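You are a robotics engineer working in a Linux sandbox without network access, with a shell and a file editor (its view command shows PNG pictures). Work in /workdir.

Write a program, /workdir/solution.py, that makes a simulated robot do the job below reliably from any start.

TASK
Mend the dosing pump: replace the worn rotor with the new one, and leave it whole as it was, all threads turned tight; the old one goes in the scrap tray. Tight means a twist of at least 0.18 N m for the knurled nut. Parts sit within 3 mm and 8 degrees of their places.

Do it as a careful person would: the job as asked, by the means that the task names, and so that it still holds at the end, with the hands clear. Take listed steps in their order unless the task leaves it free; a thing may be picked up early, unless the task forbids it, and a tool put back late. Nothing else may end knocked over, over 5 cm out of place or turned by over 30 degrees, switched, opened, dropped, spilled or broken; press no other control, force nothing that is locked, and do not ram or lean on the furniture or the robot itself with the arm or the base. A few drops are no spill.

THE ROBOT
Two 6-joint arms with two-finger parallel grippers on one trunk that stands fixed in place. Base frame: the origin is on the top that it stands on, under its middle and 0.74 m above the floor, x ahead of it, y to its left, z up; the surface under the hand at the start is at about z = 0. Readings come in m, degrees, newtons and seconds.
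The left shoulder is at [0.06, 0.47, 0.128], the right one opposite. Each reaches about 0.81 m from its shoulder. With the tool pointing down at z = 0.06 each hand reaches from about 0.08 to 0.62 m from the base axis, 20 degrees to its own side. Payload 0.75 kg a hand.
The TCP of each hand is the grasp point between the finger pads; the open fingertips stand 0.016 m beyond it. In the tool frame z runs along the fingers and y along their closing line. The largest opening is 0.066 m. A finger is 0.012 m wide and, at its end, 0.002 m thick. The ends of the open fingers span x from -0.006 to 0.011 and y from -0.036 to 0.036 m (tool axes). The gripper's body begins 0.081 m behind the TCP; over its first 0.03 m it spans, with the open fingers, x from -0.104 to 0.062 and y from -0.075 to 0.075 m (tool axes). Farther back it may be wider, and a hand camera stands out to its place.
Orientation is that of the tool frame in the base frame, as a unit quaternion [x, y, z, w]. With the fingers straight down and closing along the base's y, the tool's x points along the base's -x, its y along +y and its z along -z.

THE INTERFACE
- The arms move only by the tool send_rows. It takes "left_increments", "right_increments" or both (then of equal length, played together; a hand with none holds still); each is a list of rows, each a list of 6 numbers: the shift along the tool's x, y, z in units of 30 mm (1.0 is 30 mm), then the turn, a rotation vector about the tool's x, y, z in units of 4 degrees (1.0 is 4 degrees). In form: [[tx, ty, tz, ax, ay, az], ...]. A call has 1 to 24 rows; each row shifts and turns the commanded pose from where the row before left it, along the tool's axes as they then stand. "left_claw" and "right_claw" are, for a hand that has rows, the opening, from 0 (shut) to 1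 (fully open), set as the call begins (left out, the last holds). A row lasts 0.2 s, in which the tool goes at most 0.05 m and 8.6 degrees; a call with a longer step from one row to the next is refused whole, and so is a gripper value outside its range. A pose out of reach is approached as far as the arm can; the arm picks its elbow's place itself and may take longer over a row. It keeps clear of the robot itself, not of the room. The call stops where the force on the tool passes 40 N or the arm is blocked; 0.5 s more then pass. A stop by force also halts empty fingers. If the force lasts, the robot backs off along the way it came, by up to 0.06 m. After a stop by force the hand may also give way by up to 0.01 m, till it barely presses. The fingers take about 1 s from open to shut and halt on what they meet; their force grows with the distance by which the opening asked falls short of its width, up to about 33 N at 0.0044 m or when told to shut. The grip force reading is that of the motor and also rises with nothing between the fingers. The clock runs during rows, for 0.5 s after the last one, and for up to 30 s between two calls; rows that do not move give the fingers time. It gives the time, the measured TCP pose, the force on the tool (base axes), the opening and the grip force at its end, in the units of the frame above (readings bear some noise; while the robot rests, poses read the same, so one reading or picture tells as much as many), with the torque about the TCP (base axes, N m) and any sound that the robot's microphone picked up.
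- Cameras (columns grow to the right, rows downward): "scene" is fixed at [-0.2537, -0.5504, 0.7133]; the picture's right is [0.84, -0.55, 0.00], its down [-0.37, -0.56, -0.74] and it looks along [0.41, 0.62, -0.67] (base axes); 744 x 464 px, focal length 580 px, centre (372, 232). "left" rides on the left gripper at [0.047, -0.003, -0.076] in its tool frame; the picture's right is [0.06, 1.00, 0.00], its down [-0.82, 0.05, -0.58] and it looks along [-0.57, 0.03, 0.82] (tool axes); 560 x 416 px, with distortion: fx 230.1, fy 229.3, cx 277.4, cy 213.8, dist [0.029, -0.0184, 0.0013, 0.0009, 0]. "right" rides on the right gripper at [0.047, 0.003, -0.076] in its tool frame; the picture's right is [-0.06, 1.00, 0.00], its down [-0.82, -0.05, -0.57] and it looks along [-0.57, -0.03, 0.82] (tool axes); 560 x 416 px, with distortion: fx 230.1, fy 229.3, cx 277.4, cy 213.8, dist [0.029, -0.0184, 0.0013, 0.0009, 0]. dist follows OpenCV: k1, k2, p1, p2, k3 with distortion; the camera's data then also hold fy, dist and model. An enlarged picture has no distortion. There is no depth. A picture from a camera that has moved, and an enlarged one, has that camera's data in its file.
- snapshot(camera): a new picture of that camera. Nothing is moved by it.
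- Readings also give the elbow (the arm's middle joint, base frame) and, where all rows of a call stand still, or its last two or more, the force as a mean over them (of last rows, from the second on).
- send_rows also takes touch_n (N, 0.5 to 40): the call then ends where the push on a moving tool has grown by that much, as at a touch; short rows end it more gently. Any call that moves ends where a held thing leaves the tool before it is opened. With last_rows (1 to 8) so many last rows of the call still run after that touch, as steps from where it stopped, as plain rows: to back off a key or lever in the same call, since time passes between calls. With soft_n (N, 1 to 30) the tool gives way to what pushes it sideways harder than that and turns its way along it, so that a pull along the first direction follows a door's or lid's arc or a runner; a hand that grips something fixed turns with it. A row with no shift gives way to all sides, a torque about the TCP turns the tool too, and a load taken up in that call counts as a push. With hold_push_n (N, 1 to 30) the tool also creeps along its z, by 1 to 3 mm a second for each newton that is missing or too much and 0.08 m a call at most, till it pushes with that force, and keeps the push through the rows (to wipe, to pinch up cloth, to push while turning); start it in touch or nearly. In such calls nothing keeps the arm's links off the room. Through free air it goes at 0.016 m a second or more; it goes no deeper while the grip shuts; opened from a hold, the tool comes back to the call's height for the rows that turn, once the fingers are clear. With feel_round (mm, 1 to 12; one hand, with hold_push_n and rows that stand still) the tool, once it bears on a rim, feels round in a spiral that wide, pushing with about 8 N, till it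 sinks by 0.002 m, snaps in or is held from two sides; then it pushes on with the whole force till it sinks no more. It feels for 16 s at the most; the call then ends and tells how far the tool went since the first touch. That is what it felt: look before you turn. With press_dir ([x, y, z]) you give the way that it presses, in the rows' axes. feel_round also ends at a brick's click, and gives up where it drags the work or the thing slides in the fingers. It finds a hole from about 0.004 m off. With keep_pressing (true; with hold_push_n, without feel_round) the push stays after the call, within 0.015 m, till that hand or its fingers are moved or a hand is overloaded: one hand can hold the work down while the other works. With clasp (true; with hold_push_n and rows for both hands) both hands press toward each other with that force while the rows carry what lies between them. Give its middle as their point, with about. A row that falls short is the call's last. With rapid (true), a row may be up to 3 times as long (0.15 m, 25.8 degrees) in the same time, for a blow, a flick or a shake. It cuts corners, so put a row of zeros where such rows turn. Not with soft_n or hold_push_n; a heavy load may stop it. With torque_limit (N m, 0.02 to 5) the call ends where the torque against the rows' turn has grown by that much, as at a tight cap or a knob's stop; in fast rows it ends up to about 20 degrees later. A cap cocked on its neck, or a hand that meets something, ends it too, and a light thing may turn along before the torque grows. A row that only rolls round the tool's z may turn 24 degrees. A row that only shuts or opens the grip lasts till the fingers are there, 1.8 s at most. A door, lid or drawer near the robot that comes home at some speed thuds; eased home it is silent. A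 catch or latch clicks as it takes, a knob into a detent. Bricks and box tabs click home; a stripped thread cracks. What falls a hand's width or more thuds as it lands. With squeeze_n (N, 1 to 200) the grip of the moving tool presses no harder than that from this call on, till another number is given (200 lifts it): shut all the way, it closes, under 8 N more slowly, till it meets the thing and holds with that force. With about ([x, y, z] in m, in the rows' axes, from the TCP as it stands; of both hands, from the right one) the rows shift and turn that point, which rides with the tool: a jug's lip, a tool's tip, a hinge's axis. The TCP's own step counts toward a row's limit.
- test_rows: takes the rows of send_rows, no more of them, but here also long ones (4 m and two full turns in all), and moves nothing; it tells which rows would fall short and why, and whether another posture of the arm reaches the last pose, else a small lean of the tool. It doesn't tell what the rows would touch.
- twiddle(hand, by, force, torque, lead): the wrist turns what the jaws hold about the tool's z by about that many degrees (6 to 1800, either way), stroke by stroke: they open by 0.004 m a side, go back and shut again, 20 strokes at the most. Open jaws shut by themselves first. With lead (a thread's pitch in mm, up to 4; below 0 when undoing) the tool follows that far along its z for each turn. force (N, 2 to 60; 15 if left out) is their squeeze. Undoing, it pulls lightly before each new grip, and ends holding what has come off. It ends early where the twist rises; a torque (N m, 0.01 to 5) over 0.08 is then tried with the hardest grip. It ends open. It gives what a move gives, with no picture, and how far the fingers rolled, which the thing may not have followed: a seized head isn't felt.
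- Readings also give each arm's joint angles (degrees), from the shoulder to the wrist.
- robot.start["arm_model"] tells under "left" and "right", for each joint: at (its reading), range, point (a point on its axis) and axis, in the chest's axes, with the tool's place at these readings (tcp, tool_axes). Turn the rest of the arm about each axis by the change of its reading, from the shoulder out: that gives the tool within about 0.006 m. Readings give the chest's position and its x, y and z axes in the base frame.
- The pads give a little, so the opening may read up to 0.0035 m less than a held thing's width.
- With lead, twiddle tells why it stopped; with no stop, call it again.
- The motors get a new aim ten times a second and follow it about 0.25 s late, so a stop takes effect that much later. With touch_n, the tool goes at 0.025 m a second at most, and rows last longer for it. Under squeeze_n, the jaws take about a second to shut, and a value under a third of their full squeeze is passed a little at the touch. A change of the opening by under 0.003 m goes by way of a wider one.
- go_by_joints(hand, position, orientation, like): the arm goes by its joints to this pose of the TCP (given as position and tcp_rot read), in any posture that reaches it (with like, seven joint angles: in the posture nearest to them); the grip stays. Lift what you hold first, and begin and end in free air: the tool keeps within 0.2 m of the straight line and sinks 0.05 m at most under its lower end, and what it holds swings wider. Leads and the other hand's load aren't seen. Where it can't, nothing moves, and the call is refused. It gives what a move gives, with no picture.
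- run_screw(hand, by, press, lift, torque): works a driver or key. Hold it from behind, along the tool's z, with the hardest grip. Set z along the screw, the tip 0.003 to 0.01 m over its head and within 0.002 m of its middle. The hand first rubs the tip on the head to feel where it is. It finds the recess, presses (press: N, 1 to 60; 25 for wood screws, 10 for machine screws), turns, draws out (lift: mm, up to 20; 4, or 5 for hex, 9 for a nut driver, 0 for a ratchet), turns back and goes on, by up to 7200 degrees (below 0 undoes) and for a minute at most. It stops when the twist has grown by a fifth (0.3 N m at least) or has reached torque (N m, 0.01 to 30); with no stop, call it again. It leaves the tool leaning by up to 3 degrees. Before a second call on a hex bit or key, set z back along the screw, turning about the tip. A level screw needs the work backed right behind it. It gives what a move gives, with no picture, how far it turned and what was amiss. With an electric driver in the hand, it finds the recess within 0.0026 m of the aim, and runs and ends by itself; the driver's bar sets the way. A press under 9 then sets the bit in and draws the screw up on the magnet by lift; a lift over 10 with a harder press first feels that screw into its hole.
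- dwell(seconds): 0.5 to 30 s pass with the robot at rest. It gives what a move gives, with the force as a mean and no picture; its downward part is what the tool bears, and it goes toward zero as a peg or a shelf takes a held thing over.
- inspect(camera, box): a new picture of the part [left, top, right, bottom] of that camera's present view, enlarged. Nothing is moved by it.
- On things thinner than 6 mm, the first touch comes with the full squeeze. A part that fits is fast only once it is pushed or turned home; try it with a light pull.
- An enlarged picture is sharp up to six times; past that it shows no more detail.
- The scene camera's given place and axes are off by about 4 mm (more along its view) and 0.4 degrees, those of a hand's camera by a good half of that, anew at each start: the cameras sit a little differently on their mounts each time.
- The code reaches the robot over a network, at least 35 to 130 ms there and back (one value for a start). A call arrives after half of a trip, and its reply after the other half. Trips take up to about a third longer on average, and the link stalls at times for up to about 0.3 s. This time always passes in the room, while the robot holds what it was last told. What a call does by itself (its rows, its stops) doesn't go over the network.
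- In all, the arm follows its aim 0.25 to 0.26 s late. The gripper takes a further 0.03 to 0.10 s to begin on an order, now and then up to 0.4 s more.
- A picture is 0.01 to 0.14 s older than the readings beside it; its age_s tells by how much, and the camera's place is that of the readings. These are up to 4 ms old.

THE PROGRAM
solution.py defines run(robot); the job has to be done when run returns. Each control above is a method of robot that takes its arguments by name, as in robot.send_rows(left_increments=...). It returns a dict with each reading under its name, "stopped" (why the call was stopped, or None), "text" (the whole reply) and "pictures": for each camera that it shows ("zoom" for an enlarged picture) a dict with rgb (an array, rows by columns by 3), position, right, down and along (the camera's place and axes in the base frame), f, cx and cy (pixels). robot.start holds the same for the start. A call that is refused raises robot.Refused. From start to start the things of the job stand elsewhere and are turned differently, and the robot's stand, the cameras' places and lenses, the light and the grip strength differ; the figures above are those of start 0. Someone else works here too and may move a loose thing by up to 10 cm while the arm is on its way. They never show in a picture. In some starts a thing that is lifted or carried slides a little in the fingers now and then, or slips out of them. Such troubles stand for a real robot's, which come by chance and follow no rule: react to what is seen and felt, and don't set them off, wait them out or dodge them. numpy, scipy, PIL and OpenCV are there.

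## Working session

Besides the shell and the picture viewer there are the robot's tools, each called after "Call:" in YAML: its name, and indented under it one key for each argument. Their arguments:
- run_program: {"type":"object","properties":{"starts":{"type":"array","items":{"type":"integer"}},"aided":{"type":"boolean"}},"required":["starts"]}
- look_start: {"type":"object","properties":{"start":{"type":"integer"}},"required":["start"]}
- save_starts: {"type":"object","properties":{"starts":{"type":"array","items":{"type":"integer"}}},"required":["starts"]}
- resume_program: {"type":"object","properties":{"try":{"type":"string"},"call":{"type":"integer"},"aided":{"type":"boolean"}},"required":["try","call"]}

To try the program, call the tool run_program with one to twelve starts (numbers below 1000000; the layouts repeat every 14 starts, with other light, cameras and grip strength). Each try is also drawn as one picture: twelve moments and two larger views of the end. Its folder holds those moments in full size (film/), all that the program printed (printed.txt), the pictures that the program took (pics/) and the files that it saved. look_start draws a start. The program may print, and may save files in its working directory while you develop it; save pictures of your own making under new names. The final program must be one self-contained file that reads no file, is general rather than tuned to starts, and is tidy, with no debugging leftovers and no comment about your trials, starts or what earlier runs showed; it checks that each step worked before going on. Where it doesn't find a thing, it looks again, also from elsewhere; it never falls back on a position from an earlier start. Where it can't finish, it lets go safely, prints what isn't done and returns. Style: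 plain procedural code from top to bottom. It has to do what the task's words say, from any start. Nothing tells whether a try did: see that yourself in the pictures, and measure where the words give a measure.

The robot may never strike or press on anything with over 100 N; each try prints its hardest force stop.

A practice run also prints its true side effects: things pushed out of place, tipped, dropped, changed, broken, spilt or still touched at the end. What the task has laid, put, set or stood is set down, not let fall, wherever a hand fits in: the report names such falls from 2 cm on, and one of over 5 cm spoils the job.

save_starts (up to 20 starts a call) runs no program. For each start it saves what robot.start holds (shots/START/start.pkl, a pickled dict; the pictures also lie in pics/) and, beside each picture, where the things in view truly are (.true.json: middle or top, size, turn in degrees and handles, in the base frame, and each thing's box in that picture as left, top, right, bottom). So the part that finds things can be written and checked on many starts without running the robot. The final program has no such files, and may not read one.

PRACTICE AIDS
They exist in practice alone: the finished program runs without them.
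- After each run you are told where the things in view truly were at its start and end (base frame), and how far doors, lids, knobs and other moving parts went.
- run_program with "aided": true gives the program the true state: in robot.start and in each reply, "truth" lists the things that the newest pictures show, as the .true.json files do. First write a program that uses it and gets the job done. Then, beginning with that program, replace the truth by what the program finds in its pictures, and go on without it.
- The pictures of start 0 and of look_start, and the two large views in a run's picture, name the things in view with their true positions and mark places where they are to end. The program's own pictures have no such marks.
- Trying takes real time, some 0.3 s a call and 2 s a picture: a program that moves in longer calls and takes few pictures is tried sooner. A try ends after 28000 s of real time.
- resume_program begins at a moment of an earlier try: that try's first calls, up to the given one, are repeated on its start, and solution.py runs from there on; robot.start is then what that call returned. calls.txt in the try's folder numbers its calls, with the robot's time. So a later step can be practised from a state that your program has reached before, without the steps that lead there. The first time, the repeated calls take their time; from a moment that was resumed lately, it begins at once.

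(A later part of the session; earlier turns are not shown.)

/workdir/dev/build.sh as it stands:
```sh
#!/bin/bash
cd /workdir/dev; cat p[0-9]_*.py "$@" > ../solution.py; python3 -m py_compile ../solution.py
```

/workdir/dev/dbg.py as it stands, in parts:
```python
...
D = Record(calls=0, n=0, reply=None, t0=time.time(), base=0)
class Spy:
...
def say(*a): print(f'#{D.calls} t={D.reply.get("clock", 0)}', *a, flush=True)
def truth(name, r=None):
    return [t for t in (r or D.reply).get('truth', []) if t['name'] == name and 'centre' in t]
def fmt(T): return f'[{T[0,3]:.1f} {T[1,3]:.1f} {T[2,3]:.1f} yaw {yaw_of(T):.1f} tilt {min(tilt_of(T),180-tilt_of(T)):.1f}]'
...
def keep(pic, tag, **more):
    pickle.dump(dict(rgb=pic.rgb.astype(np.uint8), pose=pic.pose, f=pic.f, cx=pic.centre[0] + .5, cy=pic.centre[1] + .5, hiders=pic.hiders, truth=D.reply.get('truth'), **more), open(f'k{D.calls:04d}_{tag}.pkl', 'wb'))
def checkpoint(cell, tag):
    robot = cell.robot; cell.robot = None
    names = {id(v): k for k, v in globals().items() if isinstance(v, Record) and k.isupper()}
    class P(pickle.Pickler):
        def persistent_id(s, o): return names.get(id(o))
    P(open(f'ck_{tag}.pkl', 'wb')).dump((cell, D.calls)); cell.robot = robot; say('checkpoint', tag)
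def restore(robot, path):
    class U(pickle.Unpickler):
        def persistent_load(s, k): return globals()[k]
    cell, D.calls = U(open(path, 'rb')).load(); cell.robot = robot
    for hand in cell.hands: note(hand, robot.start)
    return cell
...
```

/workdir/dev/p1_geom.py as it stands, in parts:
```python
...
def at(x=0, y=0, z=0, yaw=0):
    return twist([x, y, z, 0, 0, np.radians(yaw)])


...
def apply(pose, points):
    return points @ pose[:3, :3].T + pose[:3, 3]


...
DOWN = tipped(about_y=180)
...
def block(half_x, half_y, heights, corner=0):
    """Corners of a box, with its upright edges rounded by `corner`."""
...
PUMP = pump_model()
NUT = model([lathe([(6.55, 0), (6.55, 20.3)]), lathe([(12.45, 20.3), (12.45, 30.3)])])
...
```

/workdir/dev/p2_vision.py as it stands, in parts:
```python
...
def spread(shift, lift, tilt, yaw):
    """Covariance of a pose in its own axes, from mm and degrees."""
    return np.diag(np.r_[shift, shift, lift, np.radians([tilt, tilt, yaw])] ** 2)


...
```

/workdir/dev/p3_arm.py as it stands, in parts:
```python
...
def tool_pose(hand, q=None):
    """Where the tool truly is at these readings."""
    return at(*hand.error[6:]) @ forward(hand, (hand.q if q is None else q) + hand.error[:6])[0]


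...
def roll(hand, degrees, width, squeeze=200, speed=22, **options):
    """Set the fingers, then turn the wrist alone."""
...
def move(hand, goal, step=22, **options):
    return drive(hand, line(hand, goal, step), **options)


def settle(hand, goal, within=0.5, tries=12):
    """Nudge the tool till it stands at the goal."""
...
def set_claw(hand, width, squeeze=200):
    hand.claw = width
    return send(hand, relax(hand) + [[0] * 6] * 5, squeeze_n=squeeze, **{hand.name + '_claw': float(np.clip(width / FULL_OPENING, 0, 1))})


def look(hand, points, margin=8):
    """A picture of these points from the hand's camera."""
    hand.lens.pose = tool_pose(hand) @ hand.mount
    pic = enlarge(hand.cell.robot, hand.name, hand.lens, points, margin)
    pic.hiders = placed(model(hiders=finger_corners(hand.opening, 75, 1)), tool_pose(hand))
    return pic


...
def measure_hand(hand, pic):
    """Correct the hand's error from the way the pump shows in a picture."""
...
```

```bash
cd /workdir; ls runs/009_start0 runs/009_start0/pics | head -100; cat dev/vis.py | head -120; cat dev/geo.py; cat dev/t5.py; cat mont.py
```

```text
runs/009_start0:
calls.txt
ck_a.pkl
ck_k1.pkl
ck_k11.pkl
ck_k3.pkl
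ck_k5.pkl
ck_k7.pkl
ck_k9.pkl
film
film.png
o0004_001.jpg
o0005_002.jpg
o0007_003.jpg
o0011_004.jpg
o0019_005.jpg
o0030_006.jpg
o0046_007.jpg
o0058_008.jpg
o0065_009.jpg
o0076_010.jpg
o0084_011.jpg
pics
printed.txt
solution.py

runs/009_start0/pics:
000_left.json
000_left.png
000_right.json
000_right.png
000_scene.json
000_scene.png
005_zoom.json
005_zoom.png
006_zoom.json
006_zoom.png
009_zoom.json
009_zoom.png
014_zoom.json
014_zoom.png
023_zoom.json
023_zoom.png
037_zoom.json
037_zoom.png
057_zoom.json
057_zoom.png
073_zoom.json
073_zoom.png
082_zoom.json
082_zoom.png
095_zoom.json
095_zoom.png
105_zoom.json
105_zoom.png
import numpy as np, cv2, pickle
from scipy.spatial import ConvexHull
from scipy.spatial.transform import Rotation as Rot
from scipy.ndimage import map_coordinates
np.set_printoptions(precision=3,suppress=True,linewidth=170)
def frame(p=(0,0,0),R=np.eye(3)):
    T=np.eye(4);T[:3,:3]=R;T[:3,3]=p;return T
def rz(a): return Rot.from_euler('z',a,degrees=True).as_matrix()
def tw(v): return frame(v[:3],Rot.from_rotvec(v[3:]).as_matrix())
def untw(T): return np.r_[T[:3,3],Rot.from_matrix(T[:3,:3]).as_rotvec()]
inv=np.linalg.inv
def ap(T,P): return P@T[:3,:3].T+T[:3,3]
def camT(p): return frame(p['position'],Rot.from_matrix(np.array([p['right'],p['down'],p['along']]).T).as_matrix())
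def proj(p,P): return P[...,:2]/P[...,2:]*p['f']+[p['cx']-0.5,p['cy']-0.5]
def lathe(prof,c=(0,0),n=32,ph=0):
    a=np.arange(n)*2*np.pi/n+ph
    return np.vstack([np.c_[c[0]+r*np.cos(a),c[1]+r*np.sin(a),np.full(n,z)] for r,z in prof])
def box(hx,hy,z0,z1): return np.array([[sx*hx,sy*hy,z] for sx in(-1,1) for sy in(-1,1) for z in(z0,z1)],float)
def rbox(hx,hy,z0,z1,r,rv=None):
    rv=r if rv is None else rv
    out=[]
    for sx in(-1,1):
        for sy in(-1,1):
            for a in np.radians([0,30,60,90]):
                for rr,z in [(rv,z0)]+[(rv-r+r*np.cos(e)+1e-3,z1-r+r*np.sin(e)) for e in np.radians([0,30,60,90])]:
                    out.append([sx*(hx-rv+rr*np.cos(a)),sy*(hy-rv+rr*np.sin(a)),z])
    return np.array(out)
def build(parts):
    """parts: (name, pts, kind) kind: s solid, g glass, l loop, o occluder only"""
    V=[];E=[];N=[];planes=[];name=[];k=0
    for nm,P,kind in parts:
        if kind=='l':
            n=len(P);e=np.c_[np.arange(n),(np.arange(n)+1)%n];nn=np.zeros((n,2,3))
        else:
            H=ConvexHull(P);eq=H.equations
            i,j=np.nonzero(H.neighbors>np.arange(len(eq))[:,None])
            e=np.c_[H.simplices[i,(j+1)%3],H.simplices[i,(j+2)%3]];nn=np.stack([eq[i,:3],eq[H.neighbors[i,j],:3]],1)
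            keep=(nn[:,0]*nn[:,1]).sum(1)<0.9995
            if kind=='o': keep[:]=False
            e,nn=e[keep],nn[keep]
            if kind!='g': planes.append(np.unique(eq.round(4),axis=0))
        V.append(P);E.append(e+k);N.append(nn);name+=[nm]*len(e);k+=len(P)
    return dict(V=np.vstack(V),E=np.vstack(E),N=np.vstack(N),planes=planes,name=np.array(name))
def hidden(planes,eye,P):
    D=eye-P;P=P+D/np.linalg.norm(D,axis=1)[:,None]*0.5
    out=np.zeros(len(P),bool)
    for eq in planes:
        a=P@eq[:,:3].T+eq[:,3]+0.1;b=(eye@eq[:,:3].T+eq[:,3]+0.1)-a
        t=-a/np.where(np.abs(b)<1e-9,1e-9,b)
        out|=np.where(b<0,t,0).max(1).clip(0)<np.where(b>=0,t,1).min(1).clip(None,1)
    return out
def samples(M,T,p,step=5,extra=()):
    eye=inv(T)[:3,3];A,B=M['V'][M['E'][:,0]],M['V'][M['E'][:,1]]
    fr=np.einsum('ijk,ik->ij',M['N'],eye-A)>0;dot=(M['N'][:,0]*M['N'][:,1]).sum(1)
    use=(fr[:,0]!=fr[:,1])|(fr.all(1)&(dot<0.6))|(np.abs(M['N']).sum((1,2))==0)
    use&=(ap(T,A)[:,2]>10)&(ap(T,B)[:,2]>10)
    idx=np.nonzero(use)[0]
    L=np.linalg.norm(proj(p,ap(T,A[idx]))-proj(p,ap(T,B[idx])),axis=1)
    cs=np.cumsum(L);s=np.arange(step/2,cs[-1],step);k=np.searchsorted(cs,s);t=1-(cs[k]-s)/L[k];e=idx[k]
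    P=A[e]+(B[e]-A[e])*t[:,None]
    uv=proj(p,ap(T,P));h,w=p['rgb'].shape[:2]
    ok=(uv>3).all(1)&(uv<[w-4,h-4]).all(1)
    ok[ok]=~hidden(M['planes'],eye,P[ok])
    if 'mask' in p: ok[ok]=~p['mask'][uv[ok,1].astype(int),uv[ok,0].astype(int)]
    e,t,P,uv=e[ok],t[ok],P[ok],uv[ok]
    d=proj(p,ap(T,P+(B[e]-A[e])*0.01))-uv;d/=np.linalg.norm(d,axis=1)[:,None]
    return e,t,P,uv,np.c_[-d[:,1],d[:,0]]
def prep(p):
    g=np.sqrt(cv2.GaussianBlur(p['rgb'].astype(np.float32),(0,0),0.9)+4)
    p['gx']=cv2.Sobel(g,-1,1,0)/8;p['gy']=cv2.Sobel(g,-1,0,1)/8
def profile(p,uv,n,R):
    s=np.arange(-R,R+0.01,0.5);t=np.c_[n[:,1],-n[:,0]];G=0;Gt=0
    for o in(-1.5,0,1.5):
        xy=(uv[:,None]+n[:,None]*s[None,:,None]+t[:,None]*o).astype(np.float32)
        gx=cv2.remap(p['gx'],xy,None,cv2.INTER_LINEAR);gy=cv2.remap(p['gy'],xy,None,cv2.INTER_LINEAR)
        G=G+(gx*n[:,None,:1]+gy*n[:,None,1:])/3;Gt=Gt+(gx*t[:,None,:1]+gy*t[:,None,1:])/3
    return s,(np.linalg.norm(G,axis=2)-1.5*np.linalg.norm(Gt,axis=2)).clip(0)
def match(p,uv,n,R):
    s,g=profile(p,uv,n,R)
    pk=np.zeros_like(g);pk[:,1:-1]=np.where((g[:,1:-1]>=g[:,:-2])&(g[:,1:-1]>g[:,2:]),g[:,1:-1],0)
    sc=pk/(pk+0.3)*np.exp(-0.5*(s/(R*0.6))**2)
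    k=sc.argmax(1).clip(1,len(s)-2);i=np.arange(len(k))
    a,b,c=g[i,k-1],g[i,k],g[i,k+1]
    off=s[k]+0.25*((a-c)/np.minimum(a-2*b+c,-1e-6)).clip(-1,1)
    return off,pk[i,k]**2/(pk[i,k]**2+0.1**2)
def jac(p,T,P,n):
    Q=ap(T,P);g=np.c_[n,-(n*Q[:,:2]).sum(1)/Q[:,2]]*(p['f']/Q[:,2:])@T[:3,:3]
    return np.c_[g,np.cross(P,g)]
def fit(M,T,p,radii=(12,9,6,4,3,2.5,2,2),prior=(30,30,30,.1,.1,.1)):
    T0=T;W=np.diag(1/np.array(prior)**2.)
    for R in radii:
        e,t,P,uv,n=samples(M,T,p);off,w=match(p,uv,n,R);J=jac(p,T,P,n);x=np.zeros(6);x0=untw(inv(T0)@T)
        for it in range(6):
            r=off-J@x;ww=w/(1+(r/(R*0.25))**2)**2/4
            x=np.linalg.solve(J.T@(J*ww[:,None])+W,J.T@(ww*off)-W@x0)
        T=T@tw(x)
    return T,np.mean(w*(np.abs(off-J@x)<1))
def coarse(M,T,p,rng=40,yaws=(0,),step=2):
    best=(-1,)
    for y in yaws:
        T1=T@frame(R=rz(y));e,t,P,uv,n=samples(M,T1,p,8);J=jac(p,T1,P,n)
        g=np.arange(-rng,rng+.1,step);X,Y=np.meshgrid(g,g);D=np.c_[X.ravel(),Y.ravel(),0*X.ravel()]
        xy=proj(p,ap(T1,P[None]+D[:,None])).astype(np.float32)
        if 'ux' not in p:
            g=np.sqrt(cv2.GaussianBlur(p['rgb'].astype(np.float32).mean(2),(0,0),1.5)+4);gx=cv2.Sobel(g,-1,1,0)/8;gy=cv2.Sobel(g,-1,0,1)/8
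            m=gx**2+gy**2;k=1/(m+0.05**2);p['ux']=cv2.GaussianBlur((gx*gx-gy*gy)*k,(0,0),1);p['uy']=cv2.GaussianBlur(2*gx*gy*k,(0,0),1)
        s=(cv2.remap(p['ux'],xy,None,0)*(n[:,0]**2-n[:,1]**2)+cv2.remap(p['uy'],xy,None,0)*2*n[:,0]*n[:,1]).mean(1)
        if s.max()>best[0]: best=(s.max(),T1@frame(D[s.argmax()]))
    return best
def draw(M,T,p,sc=2,step=4,im=None,col=(255,0,0)):
    if im is None: im=cv2.resize((255*(p['rgb']/255.)**0.8).astype(np.uint8),None,fx=sc,fy=sc,interpolation=cv2.INTER_CUBIC)
    e,t,P,uv,n=samples(M,T,p,step)
    for u in uv: cv2.circle(im,tuple(((u+.5)*sc-.5).round().astype(int).tolist()),1,col,-1)
    return im
def save(im,f): cv2.imwrite(f,im[...,::-1])
from vis import *
G=dict(pz=3,bx=73,by=48,br=4,bh=2.5,hx=55,hy=40,hz=62,hr=3,ro=35,ri=29,rz=84,pr=8,nx=19,nz=72,n1=5.5,ny1=47,n2=3.5,ny2=55,n3=2.5,ny3=62,sr=6,kr=12.5,kz0=107,kz1=119.5,cz=87.5,dr=21)
def nozzle(prof,x,z): 
    P=lathe(prof,n=24); return np.c_[P[:,0]+x,-P[:,2],P[:,1]+z]
def pump_parts(g,closed=True):
    parts=[('plate',np.array([[85,60,g['pz']],[-85,60,g['pz']],[-85,-60,g['pz']],[85,-60,g['pz']]]),'l'),('body',rbox(g['hx'],g['hy'],g['pz'],g['hz'],g['hr']),'s'),
      ('ring',lathe([(g['ro'],g['hz']),(g['ro'],g['rz'])],n=48),'s'),('ringi',lathe([(g['ri'],g['rz'])],n=48),'l')]
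    for s in(-1,1):
        for t in(-1,1): parts.append(('bolt',lathe([(g['br'],g['pz']),(g['br'],g['pz']+g['bh']*.6),(g['br']*.7,g['pz']+g['bh'])],(s*g['bx'],t*g['by']),16),'s'))
        parts+=[('post',lathe([(g['pr'],g['hz']),(g['pr'],g['rz'])],(s*46,0)),'s'),
          ('noz1',nozzle([(g['n1'],20),(g['n1'],g['ny1'])],s*g['nx'],g['nz']),'s'),
          ('noz2',nozzle([(g['n2'],g['ny1']),(g['n2'],g['ny2']),(g['n3'],g['ny3'])],s*g['nx'],g['nz']),'s')]
        if closed: parts+=[('stem',lathe([(g['sr'],g['cz']),(g['sr'],g['kz0'])],(s*46,0)),'s'),('head',lathe([(g['kr'],g['kz0']),(g['kr'],g['kz1'])],(s*46,0)),'s')]
    if closed: parts+=[('cover',box(57,38,g['rz'],g['cz']),'g')]
    return parts
def fingermask(p):
    g=cv2.GaussianBlur(p['rgb'],(0,0),1).max(2)
    d=cv2.morphologyEx((g<52).astype(np.uint8),cv2.MORPH_OPEN,np.ones((5,5)))
    n,l=cv2.connectedComponents(d);h,w=d.shape
    ids=set(l[h*2//3:,0])|set(l[h*2//3:,-1])|set(l[-1,:40])|set(l[-1,-40:]);ids.discard(0)
    return cv2.dilate(np.isin(l,list(ids)).astype(np.uint8),np.ones((9,9)))>0
def mm(T): T=T.copy();T[:3,3]*=1000;return T
def wide(M,T,p,rng=40):
    out=[]
    for a in(-4,0,4):
        for b in(-4,0,4):
            T1=T@frame([0,0,70])@tw(np.r_[0,0,0,np.radians([a,b,0])])@frame([0,0,-70])
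            s,T1=coarse(M,T1,p,rng,yaws=range(-6,7,3));out.append((s,T1))
    out.sort(key=lambda o:-o[0])
    return max((fit(M,T1,p) for s,T1 in out[:4]),key=lambda o:o[1])
def bundle(partsf,G,keys,views,radii=(5,4,3,2.5,2,2),sig=3,pri=None):
    """views: list of [pic,T,args]"""
    G=dict(G);T0=[v[1] for v in views]
    for R in radii:
        nv=len(views);nk=len(keys);H=np.zeros((nk+6*nv,)*2);rows=[];cache={}
        for vi,(p,T,args) in enumerate(views):
            if args not in cache:
                M=build(partsf(G,*args));dV=[(np.vstack([x[1] for x in partsf({**G,k:G[k]+0.01},*args)])-M['V'])/0.01 for k in keys];cache[args]=M,np.array(dV)
            M,dV=cache[args]
            e,t,P,uv,n=samples(M,T,p,3);off,w=match(p,uv,n,R);J=jac(p,T,P,n)
            dP=dV[:,M['E'][e,0]]*(1-t)[:,None]+dV[:,M['E'][e,1]]*t[:,None]
            Jg=np.einsum('kij,ij->ik',dP,J[:,:3]);rows.append((np.c_[Jg,J],off,w,np.r_[np.arange(nk),nk+6*vi+np.arange(6)],M['name'][e]))
        x=np.zeros(len(H))
        for it in range(6):
            H=np.diag(np.r_[np.full(nk,1/sig**2),np.tile([1e-3]*3+[10]*3,nv)]);b=np.zeros(len(H))
            if pri is not None:
                H=np.diag(np.r_[np.full(nk,1/sig**2),np.tile(1/np.array(pri)**2.,nv)]);b[nk:]=-np.concatenate([untw(inv(a)@v[1])/np.array(pri)**2 for a,v in zip(T0,views)])
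            for J,off,w,ix,_ in rows:
                r=off-J@x[ix];ww=w/(1+(r/(R*0.25))**2)**2/4
                H[np.ix_(ix,ix)]+=J.T@(J*ww[:,None]);b[ix]+=J.T@(ww*off)
            x=np.linalg.solve(H,b)
        for i,k in enumerate(keys): G[k]+=x[i]
        for vi,v in enumerate(views): v[1]=v[1]@tw(x[nk+6*vi:nk+6*vi+6])
    sd=np.sqrt(np.diag(inv(H)))
    print({k:round(float(G[k]),2) for k in keys});print('sd',{k:round(float(s),2) for k,s in zip(keys,sd) if s>0.15})
    nm=np.concatenate([r[4] for r in rows]);good=np.concatenate([r[2]*(np.abs(r[1]-r[0]@x[r[3]])<0.8) for r in rows])
    print({str(k):round(float(good[nm==k].mean()),2) for k in np.unique(nm)})
    return G

F=dict(x0=-2,x1=8,t0=2,xa=-10,xb=18,ya=3,yc=16,xc=18,y0=0.,zt=16.)
def finger_parts(g,o):
    parts=[]
    for s in(-1,1):
        P=np.array([[g['x0'],g['y0'],g['zt']],[g['x1'],g['y0'],g['zt']],[g['x0'],g['t0'],g['zt']],[g['x1'],g['t0'],g['zt']],[g['xa'],g['ya'],-20],[g['xb'],g['ya'],-20],[g['xc'],g['yc'],-20],[g['xa'],g['yc'],-20]],float)
        P[:,1]=s*(P[:,1]+o/2)
        parts+=[('f',P,'o'),('tip',P[[0,1]],'l'),('in',P[[0,4]],'l'),('out',P[[3,6]],'l'),('end',P[[1,3]],'l')]
    return parts
def toolT(r,h): return frame(np.array(r[h+'_position'])*1000,Rot.from_quat(r[h+'_tcp_rot']).as_matrix())
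def undist(p,z=2):
    K=np.array([[p['f'],0,p['cx']-.5],[0,p['fy'],p['cy']-.5],[0,0,1]]);K2=np.array([[p['f']*z,0,280-.5],[0,p['f']*z,250-.5],[0,0,1]])
    m1,m2=cv2.initUndistortRectifyMap(K,np.array(p['dist']),None,K2,(560,416),cv2.CV_32FC1)
    return {**p,'rgb':cv2.remap(p['rgb'],m1,m2,cv2.INTER_CUBIC),'f':p['f']*z,'cx':280,'cy':250}
from geo import *
from lib0 import Arm,joints,pose
from scipy.optimize import least_squares
log,pics,st=pickle.load(open('../runs/004_start4/data.pkl','rb'))
G,Ts=pickle.load(open('ba1.pkl','rb'))
for k in('pz','hz','rz','nz','kz0','kz1','cz'): G[k]+=4.1
G['rz']=84;G['bh']=2.5
A=Arm(st,'left');W=frame([165,-5,0],rz(-91))
views=[]
for i in range(22):
    p=pics[i]['pic'];prep(p)
    if i!=5:p['mask']=fingermask(p)
    views.append([p,Ts[i]@frame([0,0,-4.1]),()])
idx=[i for i in range(22) if i!=5]
Q={i:A.ik(*pose(pics[i]['read'],'left'),joints(pics[i]['read'],'left')) for i in idx}
X=inv(toolT(pics[0]['read'],'left'))@mm(camT(pics[0]['pic']))
def pred(x,i):
    p,R,_=A.fk(Q[i]+np.radians(x[:6]));return inv(frame(p*1000,R)@X@tw(np.r_[X[:3,:3].T@x[6:9],np.radians(x[9:12])]))@W@frame(x[12:15],rz(x[15]))
def res(x,ids):
    o=[]
    for i in ids:
        d=untw(frame([0,0,-80])@inv(pred(x,i))@views[i][1]@frame([0,0,80]));o+=[d[:3]/0.3,np.degrees(d[3:])/0.15]
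    return np.r_[np.concatenate(o),x/np.array([3]*6+[2]*3+[.25]*3+[.3,.3,.3,.3])]
ids=[i for i in idx if i not in(18,19)]
for rep in range(3):
    x=least_squares(res,np.zeros(16),args=(ids,),loss='soft_l1').x;print(x)
    M=build(pump_parts(G))
    for i in idx: views[i][1]=fit(M,pred(x,i),views[i][0],(5,4,3,2,2))[0]
    G=bundle(pump_parts,G,[k for k in G if k not in('rz','dr')],views,radii=(3,2.5,2,2));ids=idx
r=res(x,idx)[:-16].reshape(-1,6)*([.3]*3+[.15]*3)
for i,a in zip(idx,r): print(i,a.round(2))
pickle.dump((G,[v[1] for v in views]),open('ba2.pkl','wb'))
import sys
from PIL import Image
def mont(files,out,cols=2,scale=1.0):
    ims=[Image.open(f).convert('RGB') for f in files]
    if scale!=1: ims=[i.resize((int(i.width*scale),int(i.height*scale)),Image.LANCZOS) for i in ims]
    w=max(i.width for i in ims);h=max(i.height for i in ims)
    rows=(len(ims)+cols-1)//cols
    W=Image.new('RGB',(w*cols,h*rows))
    for k,im in enumerate(ims): W.paste(im,((k%cols)*w,(k//cols)*h))
    W.save(out)
if __name__=='__main__':
    mont(sys.argv[4:],sys.argv[1],int(sys.argv[2]),float(sys.argv[3]))
```

View /workdir/start0/pics/000_scene.png

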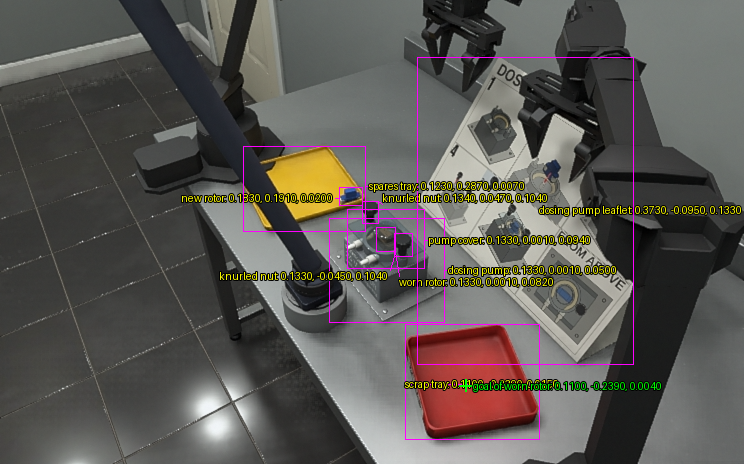

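```bash
cd /workdir; python3 mont.py /tmp/m.png 2 0.9 runs/009_start0/o0019_005.jpg runs/009_start0/o0084_011.jpg; tail -30 runs/009_start0/printed.txt; tail -12 runs/009_start0/calls.txt
```

```text
#21 t=55.1 0 True 0 [-0.13 -0.36 -0.96] [0.58 0.81 1.31] ([1.0, -0.6, 0.3], [-0.15, -0.09, -0.07], 24.5, 32.8)
#29 t=67.0 1 True 6 [ 0.18 -0.27 -1.57] [ 0.12 -0.51 -1.71] ([1.0, -8.1, 0.4], [0.32, 0.21, 0.0], 22.700000000000003, 9.8)
#30 t=0 meas True 0.49 [134.4 46.0 112.0 yaw -124.5 tilt 0.5] [-0.05  0.13 -0.2 ] pump [133.1 1.0 0.0 yaw -90.9 tilt 0.0]
#30 t=0 nut [-46.0 0.1 88.4 yaw 0.0 tilt 0.1] 0.36 [([0.134, 0.047, 0.105], -41.0, 0), ([0.133, -0.045, 0.104], -91.0, 0)]
#30 t=0 checkpoint k1
#37 t=78.6 2 True 5 [-0.3  -0.17  0.78] [ 0.11 -0.11 -0.5 ] ([0.9, 0.5, 0.8], [-0.16, 0.12, -0.04], 24.8, 10.0)
#45 t=91.0 3 True 6 [ 0.21 -0.38 -1.33] [0.09 0.4  0.11] ([0.6, -3.0, 5.2], [0.45, 0.08, -0.05], 23.3, 9.8)
#46 t=0 meas True 0.49 [134.5 46.5 115.7 yaw -124.7 tilt 0.3] [ 0.13 -0.06  0.01] pump [132.9 1.1 0.0 yaw -91.0 tilt 0.0]
#46 t=0 nut [-46.0 0.0 89.0 yaw 0.0 tilt 0.0] 0.38 [([0.134, 0.047, 0.106], 8.0, 0), ([0.133, -0.045, 0.104], -91.0, 0)]
#46 t=0 checkpoint k3
#51 t=101.5 4 True 3 [-0.43  0.24 -0.18] [ 0.72 -0.8  -0.7 ] ([1.1, -3.5, 0.6], [-0.12, 0.11, 0.04], 23.7, 10.0)
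#57 t=111.7 5 True 4 [-0.12 -0.34 -0.  ] [0.69 0.51 0.5 ] ([0.1, -0.2, -3.2], [0.12, 0.01, -0.08], 24.400000000000002, 9.8)
#58 t=0 meas True 0.46 [133.9 47.6 117.7 yaw -124.7 tilt 0.3] [-0.05  0.02 -0.15] pump [133.0 1.2 0.0 yaw -91.1 tilt 0.0]
#58 t=0 nut [-46.0 0.0 90.6 yaw -0.0 tilt 0.0] 0.43 [([0.134, 0.048, 0.107], 57.0, 0), ([0.133, -0.044, 0.104], -91.0, 0)]
#58 t=0 checkpoint k5
#60 t=119.2 6 True 0 [ 0.    0.49 -0.85] [-0.07 -1.39  0.49] ([0.1, -0.9, -0.2], [0.14, 0.19, 0.02], 24.8, 10.0)
#64 t=128.1 7 True 2 [-0.19 -0.3   0.95] [0.29 0.5  0.41] ([2.1, -4.9, 2.3], [0.13, -0.06, -0.08], 24.8, 9.8)
#65 t=0 meas True 0.49 [133.8 48.0 120.4 yaw -125.0 tilt 0.3] [ 0.06 -0.11  0.2 ] pump [132.9 1.1 0.0 yaw -91.0 tilt 0.0]
#65 t=0 nut [-46.0 0.0 91.1 yaw 0.0 tilt 0.0] 0.37 [([0.134, 0.048, 0.108], 107.0, 0), ([0.133, -0.044, 0.104], -91.0, 0)]
#65 t=0 checkpoint k7
#71 t=138.5 8 True 4 [-0.45  0.02  1.27] [ 1.    0.01 -0.7 ] ([0.4, 6.8, 0.5], [-0.36, 0.07, 0.0], 25.0, 9.7)
#75 t=146.8 9 True 2 [-0.24 -0.19 -0.83] [0.89 0.71 0.6 ] ([1.0, -2.5, 3.0], [0.07, 0.1, -0.06], 23.400000000000002, 9.9)
#76 t=0 meas True 0.47 [134.5 47.7 119.1 yaw -125.0 tilt 0.2] [-0.04 -0.01  0.13] pump [133.0 1.0 0.0 yaw -91.0 tilt 0.0]
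#76 t=0 nut [-46.0 -0.0 92.4 yaw 0.0 tilt 0.0] 0.38 [([0.134, 0.048, 0.109], 158.0, 0), ([0.133, -0.044, 0.104], -91.0, 0)]
#76 t=0 checkpoint k9
#80 t=155.8 10 True 2 [ 0.02 -0.54  0.98] [0.49 1.01 0.4 ] ([0.0, 1.6, -0.2], [-0.21, -0.04, -0.04], 25.1, 9.7)
#83 t=163.3 11 True 1 [ 0.21  0.04 -1.22] [-0.2  0.2 -0.2] ([-0.3, -0.2, 0.9], [0.31, -0.02, -0.03], 23.0, 9.5)
#84 t=0 meas True 0.49 [133.7 46.9 119.1 yaw -125.0 tilt 0.1] [0.03 0.08 0.02] pump [133.0 0.8 0.0 yaw -91.0 tilt 0.0]
#84 t=0 nut [-46.0 -0.0 93.0 yaw 0.0 tilt 0.1] 0.28 [([0.134, 0.048, 0.11], -153.0, 0), ([0.133, -0.044, 0.104], -91.0, 0)]
#84 t=0 checkpoint k11
73 140.1 s send_rows
74 143.6 s send_rows
75 146.8 s send_rows
76 146.9 s inspect
77 148.2 s send_rows
78 149.0 s send_rows
79 152.5 s send_rows
80 155.8 s send_rows
81 156.6 s send_rows
82 160.1 s send_rows
83 163.3 s send_rows
84 163.3 s inspect
```

View /tmp/m.png

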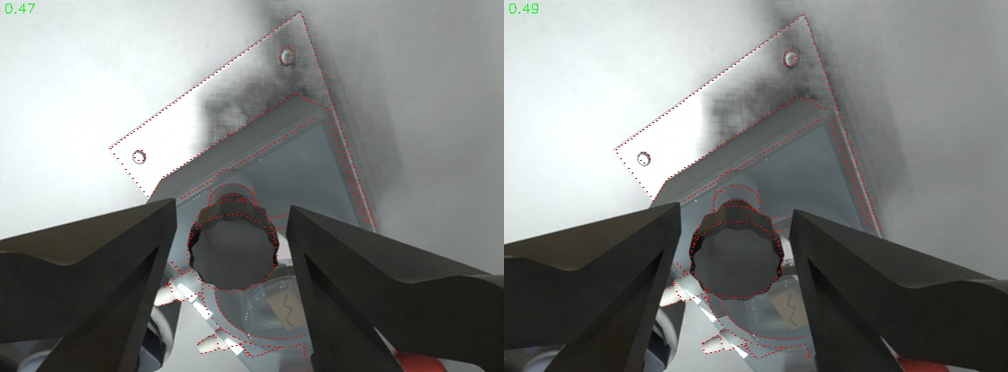

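```bash
cd /workdir/dev; cat > x3.py <<'EOF'
def run(robot):
    robot = Spy(robot)
    cell = restore(robot, '/workdir/runs/009_start0/ck_k11.pkl')
    L, R = cell.hands
    part = cell.parts[0]; z = 6
    def meas():
        pic = look(L, apply(cell.pump, PUMP.corners), 40 if L.measured_at is None else 8); T0 = tool_pose(L)
        say('meas', measure_hand(L, pic), round(D.found.score, 2), fmt(tool_pose(L)), tool_pose(L)[:3, 3] - T0[:3, 3], 'pump', fmt(cell.pump))
        return pic
    def goal(yaw): return at(*(cell.pump @ part.seat)[:2, 3], 116 + z, yaw) @ DOWN
    for k in range(12, 24):
        c = D.calls; ok = settle(L, goal(-125), 0.6); c = D.calls - c; T0 = tool_pose(L)
        r = roll(L, -205, 0, squeeze=10); T1 = tool_pose(L); f = r['left_wrist_force'], r['left_moment'], L.opening, r['left_grasp_force']
        r = roll(L, 205, 35)
        say(k, ok, c, T0[:3, 3] - goal(0)[:3, 3], T1[:3, 3] - T0[:3, 3], f)
        cell.pump_doubt = spread(1.5, 0, 0, 1)
        part.seat = at(-46, 0, 88 + z); pic = meas()
        t = [t for t in truth('knurled nut') if t['centre'][1] > 0][0]
        z = t['centre'][2] * 1000 - 104
        say('nut', t)
        checkpoint(cell, f'k{k}')
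        if t['tilt'] > 10: break
EOF
./build.sh dbg.py x3.py
```

```text
(no output)
```

Call:
resume_program:
  try: "009_start0"
  call: 84
  aided: true

```text
start 0: the program ran to its end; ended at 276 s after 63 calls; force stops 0; side effects: none; picture: runs/010_start0/film.png
truly, at the start (base frame, m): dosing pump middle [0.133, 0.001, 0.05], turned -91.0 degrees; new rotor middle [0.183, 0.191, 0.02], turned -15.0 degrees; pump cover middle [0.133, 0.001, 0.094], turned -91.0 degrees; knurled nut middle [0.134, 0.047, 0.104], turned -91.0 degrees; knurled nut middle [0.133, -0.045, 0.104], turned -91.0 degrees; worn rotor middle [0.133, 0.001, 0.082], turned -91.0 degrees; scrap tray top [0.11, -0.239, 0.004], turned -113.0 degrees; dosing pump leaflet middle [0.373, -0.095, 0.133], turned -93.0 degrees; scrap tray middle [0.11, -0.239, 0.015], turned -113.0 degrees; spares tray middle [0.123, 0.287, 0.007], turned -98.0 degrees
truly, at the end (base frame, m): dosing pump middle [0.133, 0.002, 0.05], turned -90.0 degrees; new rotor middle [0.183, 0.191, 0.02], turned -15.0 degrees; pump cover middle [0.133, 0.002, 0.094], turned -90.0 degrees; knurled nut middle [0.134, 0.048, 0.11], turned 157.0 degrees; knurled nut middle [0.133, -0.044, 0.104], turned -90.0 degrees; worn rotor middle [0.134, 0.002, 0.082], turned -90.0 degrees; scrap tray top [0.11, -0.239, 0.004], turned -113.0 degrees; spares tray middle [0.123, 0.287, 0.007], turned -98.0 degrees; dosing pump leaflet middle [0.373, -0.095, 0.133], turned -93.0 degrees; scrap tray middle [0.11, -0.239, 0.015], turned -113.0 degrees
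ckpoint k17
#115 t=223.7 18 True 5 [-0.11 -0.17  0.49] [ 0.4   0.11 -0.11] ([0.2, -2.4, -0.6], [-0.06, 0.05, 0.0], 24.9, 9.1)
#116 t=0 meas True 0.48 [134.4 47.9 122.6 yaw -125.1 tilt 0.4] [-0.    0.03  0.17] pump [133.2 1.6 0.0 yaw -90.9 tilt 0.0]
#116 t=0 nut {'name': 'knurled nut', 'centre': [0.134, 0.048, 0.11], 'size': [0.026, 0.026, 0.032], 'yaw': -153.0, 'tilt': 0, 'foot_top_z': [0.094, 0.125]}
#116 t=0 checkpoint k18
#118 t=231.6 19 True 0 [0.52 0.26 0.64] [-0.29 -0.3   0.39] ([1.2, -6.8, 0.2], [0.19, 0.09, 0.04], 25.0, 9.5)
#119 t=0 meas True 0.51 [134.2 47.6 123.0 yaw -125.2 tilt 0.5] [-0.08  0.07 -0.09] pump [133.4 1.5 0.0 yaw -90.9 tilt 0.0]
#119 t=0 nut {'name': 'knurled nut', 'centre': [0.134, 0.048, 0.11], 'size': [0.026, 0.026, 0.032], 'yaw': 51.0, 'tilt': 0, 'foot_top_z': [0.094, 0.125]}
#119 t=0 checkpoint k19
#121 t=239.6 20 True 0 [0.09 0.15 1.04] [-0.5 -0.1  0.7] ([0.5, -6.8, 0.5], [0.15, 0.15, 0.03], 24.8, 8.9)
#122 t=0 meas True 0.53 [133.5 47.5 123.7 yaw -124.9 tilt 0.6] [-0.02 -0.01 -0.26] pump [133.4 1.7 0.0 yaw -90.9 tilt 0.0]
#122 t=0 nut {'name': 'knurled nut', 'centre': [0.134, 0.048, 0.11], 'size': [0.026, 0.026, 0.032], 'yaw': -105.0, 'tilt': 0, 'foot_top_z': [0.094, 0.125]}
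#122 t=0 checkpoint k20
#125 t=248.3 21 True 1 [ 0.07 -0.22 -0.21] [-0.4   0.19  0.11] ([0.9, -6.8, -0.5], [0.13, 0.07, 0.04], 25.2, 9.0)
#126 t=0 meas True 0.52 [134.6 48.0 122.0 yaw -125.3 tilt 0.2] [ 0.23 -0.03  0.13] pump [133.2 1.6 0.0 yaw -91.0 tilt 0.0]
#126 t=0 nut {'name': 'knurled nut', 'centre': [0.134, 0.048, 0.11], 'size': [0.026, 0.026, 0.032], 'yaw': 101.0, 'tilt': 0, 'foot_top_z': [0.094, 0.125]}
#126 t=0 checkpoint k21
#131 t=258.5 22 True 3 [ 0.31 -0.36  0.03] [ 0.1  -0.01  0.11] ([0.2, -3.3, 0.3], [0.27, 0.18, 0.05], 25.1, 8.7)
#132 t=0 meas True 0.51 [134.9 47.6 122.3 yaw -123.9 tilt 0.3] [-0.01 -0.06  0.17] pump [133.3 1.6 0.0 yaw -90.9 tilt 0.0]
#132 t=0 nut {'name': 'knurled nut', 'centre': [0.134, 0.048, 0.11], 'size': [0.026, 0.026, 0.032], 'yaw': -54.0, 'tilt': 0, 'foot_top_z': [0.094, 0.125]}
#132 t=0 checkpoint k22
#146 t=275.6 23 False 12 [ 0.39 -2.35  1.69] [ 0.47  2.29 -0.88] ([0.6, -0.2, 3.4], [0.32, -0.03, -0.05], 24.8, 8.6)
#147 t=0 meas True 0.49 [134.9 46.7 122.6 yaw -124.3 tilt 0.6] [-0.01 -0.01  0.05] pump [133.4 1.6 0.0 yaw -90.9 tilt 0.0]
#147 t=0 nut {'name': 'knurled nut', 'centre': [0.134, 0.048, 0.11], 'size': [0.026, 0.026, 0.032], 'yaw': 157.0, 'tilt': 0, 'foot_top_z': [0.094, 0.125]}
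#147 t=0 checkpoint k23
```

```bash
cd /workdir/dev
cat > x4.py <<'EOF'
def run(robot):
    robot = Spy(robot)
    cell = restore(robot, '/workdir/runs/009_start0/ck_k11.pkl')
    L, R = cell.hands
    def meas():
        pic = look(L, apply(cell.pump, PUMP.corners), 40 if L.measured_at is None else 8); T0 = tool_pose(L)
        say('meas', measure_hand(L, pic), round(D.found.score, 2), fmt(tool_pose(L)), tool_pose(L)[:3, 3] - T0[:3, 3], 'pump', fmt(cell.pump))
        return pic
    def snap(tag, pts, margin=15):
        pic = look(L, pts, margin); keep(pic, tag, tool=tool_pose(L), q=L.q, pump=cell.pump, opening=L.opening); return pic
    def tr(): say([(t['name'], t['centre'], t['yaw'], t['tilt']) for t in D.reply['truth'] if t['name'] in ('knurled nut', 'pump cover', 'dosing pump', 'worn rotor')])
    for part, spot in zip(cell.parts, [(200, 125), (150, 135)]):
        def goal(yaw, z): return at(*(cell.pump @ part.seat)[:2, 3], 116 + z, yaw) @ DOWN
        if part is cell.parts[1]:
            move(L, goal(-125, 50)); meas(); settle(L, goal(-125, 25)); move(L, goal(-125, 0), step=5); meas()
            for k in range(11):
                z = k * 0.57
                c = D.calls; ok = settle(L, goal(-125, z), 0.7); c = D.calls - c; T0 = tool_pose(L)
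                r = roll(L, -205, 0, squeeze=200 if k == 0 else 10); T1 = tool_pose(L); f = r['left_wrist_force'], r['left_moment'], L.opening, r['left_grasp_force']
                r = roll(L, 205, 35)
                say(k, ok, c, T0[:3, 3] - goal(0, z)[:3, 3], T1[:3, 3] - T0[:3, 3], f)
            cell.pump_doubt = spread(1.5, 0, 0, 1); part.seat = at(46, 0, 94); meas(); tr()
        move(L, goal(0, 6)); settle(L, goal(0, 6)); meas(); settle(L, goal(0, 6))
        set_claw(L, 0, 15); T0 = tool_pose(L); grasp = inv(T0) @ cell.pump @ at(part.seat[0, 3], 0, 94)
        snap('nutgrip', apply(T0 @ grasp, NUT.corners)); tr()
        r = move(L, goal(0, 30), step=4); say('lifted', fmt(tool_pose(L)), r['left_wrist_force'], L.opening)
        part.seated = False
        snap('nutlift', apply(tool_pose(L) @ grasp, NUT.corners)); tr()
        h = T0[2, 3] - 94
        move(L, at(*spot, 150) @ DOWN); meas(); move(L, at(*spot, h + 12) @ DOWN); settle(L, at(*spot, h + 8) @ DOWN)
        snap('nutlow', apply(tool_pose(L) @ grasp, NUT.corners)); tr()
        for dz in (4, 0, -2, -4):
            r = move(L, at(*spot, h + dz) @ DOWN, step=2); say(dz, tool_pose(L)[:3, 3] - [*spot, h], r['left_wrist_force'])
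        set_claw(L, 40); snap('nutdown', apply(at(*spot, 0), NUT.corners)); tr()
        move(L, at(*spot, h + 40) @ DOWN, step=8); snap('nutabove', apply(at(*spot, 0), NUT.corners)); tr()
        move(L, at(*spot, 170) @ DOWN)
        checkpoint(cell, 'nut')
    px, py = cell.pump[:2, 3]
    set_claw(L, 66)
    for dx, dy, z, yaw in [(-10, 0, 200, 0), (0, 0, 150, 0), (0, 0, 150, 85), (0, 0, 150, -90), (30, 0, 140, 0), (0, 30, 140, -45)]:
        move(L, at(px + dx, py + dy, z, yaw) @ DOWN); meas(); snap('cover', apply(cell.pump @ at(z=84), block(57, 38, [0, 20])), 6)
    checkpoint(cell, 'nuts_off')
EOF
./build.sh dbg.py x4.py
```

```text
(no output)
```

Call:
resume_program:
  try: "009_start0"
  call: 84
  aided: true

```text
start 0: the program ran to its end; ended at 361 s after 139 calls; force stops 0; side effects: none; picture: runs/011_start0/film.png
truly, at the start (base frame, m): dosing pump middle [0.133, 0.001, 0.05], turned -91.0 degrees; new rotor middle [0.183, 0.191, 0.02], turned -15.0 degrees; pump cover middle [0.133, 0.001, 0.094], turned -91.0 degrees; knurled nut middle [0.134, 0.047, 0.104], turned -91.0 degrees; knurled nut middle [0.133, -0.045, 0.104], turned -91.0 degrees; worn rotor middle [0.133, 0.001, 0.082], turned -91.0 degrees; scrap tray top [0.11, -0.239, 0.004], turned -113.0 degrees; dosing pump leaflet middle [0.373, -0.095, 0.133], turned -93.0 degrees; scrap tray middle [0.11, -0.239, 0.015], turned -113.0 degrees; spares tray middle [0.123, 0.287, 0.007], turned -98.0 degrees
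truly, at the end (base frame, m): dosing pump middle [0.134, 0.003, 0.05], turned -90.0 degrees; new rotor middle [0.183, 0.191, 0.02], turned -15.0 degrees; pump cover middle [0.134, 0.003, 0.094], turned -90.0 degrees; knurled nut middle [0.199, 0.126, 0.016], turned -147.0 degrees; knurled nut middle [0.15, 0.136, 0.016], turned 4.0 degrees; worn rotor middle [0.134, 0.003, 0.082], turned -90.0 degrees; scrap tray top [0.11, -0.239, 0.004], turned -113.0 degrees; dosing pump leaflet middle [0.373, -0.095, 0.133], turned -93.0 degrees; spares tray middle [0.123, 0.287, 0.007], turned -98.0 degrees; scrap tray middle [0.11, -0.239, 0.015], turned -113.0 degrees
ump [133.3 1.4 0.0 yaw -90.4 tilt 0.0]
#186 t=0 [('dosing pump', [0.134, 0.003, 0.05], -90.0, 0), ('pump cover', [0.134, 0.003, 0.094], -90.0, 0), ('knurled nut', [0.199, 0.126, 0.016], -147.0, 0), ('knurled nut', [0.134, -0.044, 0.11], 3.0, 0), ('worn rotor', [0.134, 0.003, 0.082], -90.0, 0)]
#187 t=318.9 lifted [133.3 -43.8 144.9 yaw 0.3 tilt 0.1] [0.3, -1.9, -6.7] 24.9
#188 t=0 [('dosing pump', [0.134, 0.003, 0.05], -90.0, 0), ('pump cover', [0.134, 0.003, 0.094], -90.0, 0), ('knurled nut', [0.199, 0.126, 0.016], -147.0, 0), ('knurled nut', [0.134, -0.042, 0.133], 3.0, 0), ('worn rotor', [0.134, 0.003, 0.082], -90.0, 0)]
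#190 t=0 meas True 0.47 [151.4 134.4 154.5 yaw 0.3 tilt 0.7] [1.18 0.42 0.03] pump [133.3 1.4 0.0 yaw -90.4 tilt 0.0]
#194 t=0 [('dosing pump', [0.134, 0.003, 0.05], -90.0, 0), ('pump cover', [0.134, 0.003, 0.094], -90.0, 0), ('knurled nut', [0.199, 0.126, 0.016], -147.0, 0), ('knurled nut', [0.15, 0.136, 0.023], 3.0, 0), ('worn rotor', [0.134, 0.003, 0.082], -90.0, 0)]
#195 t=326.4 4 [0.76 0.64 3.39] [0.3, -2.7, 5.1]
#196 t=327.4 0 [0.17 1.15 0.19] [-0.1, -2.3, 10.7]
#197 t=328.3 -2 [0.17 0.95 0.18] [-1.7, 7.1, 14.0]
#198 t=330.1 -4 [ 0.4  -1.11 -4.87] [0.9, 1.4, 15.2]
#200 t=0 [('dosing pump', [0.134, 0.003, 0.05], -90.0, 0), ('pump cover', [0.134, 0.003, 0.094], -90.0, 0), ('knurled nut', [0.199, 0.126, 0.016], -147.0, 0), ('knurled nut', [0.15, 0.136, 0.016], 4.0, 0), ('worn rotor', [0.134, 0.003, 0.082], -90.0, 0)]
#202 t=0 [('dosing pump', [0.134, 0.003, 0.05], -90.0, 0), ('pump cover', [0.134, 0.003, 0.094], -90.0, 0), ('knurled nut', [0.199, 0.126, 0.016], -147.0, 0), ('knurled nut', [0.15, 0.136, 0.016], 4.0, 0), ('worn rotor', [0.134, 0.003, 0.082], -90.0, 0)]
#203 t=335.7 checkpoint nut
#206 t=0 meas True 0.59 [121.3 -0.9 198.7 yaw -0.4 tilt 0.2] [ 0.38 -0.65  0.42] pump [133.3 1.4 0.0 yaw -90.4 tilt 0.0]
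#209 t=0 meas True 0.67 [131.4 -1.3 147.9 yaw -0.2 tilt 0.4] [-0.31  0.25 -0.72] pump [133.3 1.4 0.0 yaw -90.4 tilt 0.0]
#212 t=0 meas True 0.64 [134.5 2.0 143.5 yaw 85.2 tilt 0.4] [-0.73  0.94  0.62] pump [133.3 1.3 0.0 yaw -90.4 tilt 0.0]
#216 t=0 meas True 0.61 [134.9 1.1 147.0 yaw -90.3 tilt 0.4] [-0.1  -1.03 -0.1 ] pump [133.3 1.4 0.0 yaw -90.4 tilt 0.0]
#219 t=0 meas True 0.63 [166.1 0.9 137.2 yaw 0.2 tilt 0.0] [ 0.56  0.23 -0.26] pump [133.3 1.4 0.0 yaw -90.4 tilt 0.0]
#222 t=0 meas True 0.63 [134.9 31.8 141.6 yaw -44.7 tilt 0.3] [-0.06  0.26 -0.06] pump [133.3 1.4 0.0 yaw -90.4 tilt 0.0]
#223 t=0 checkpoint nuts_off
```

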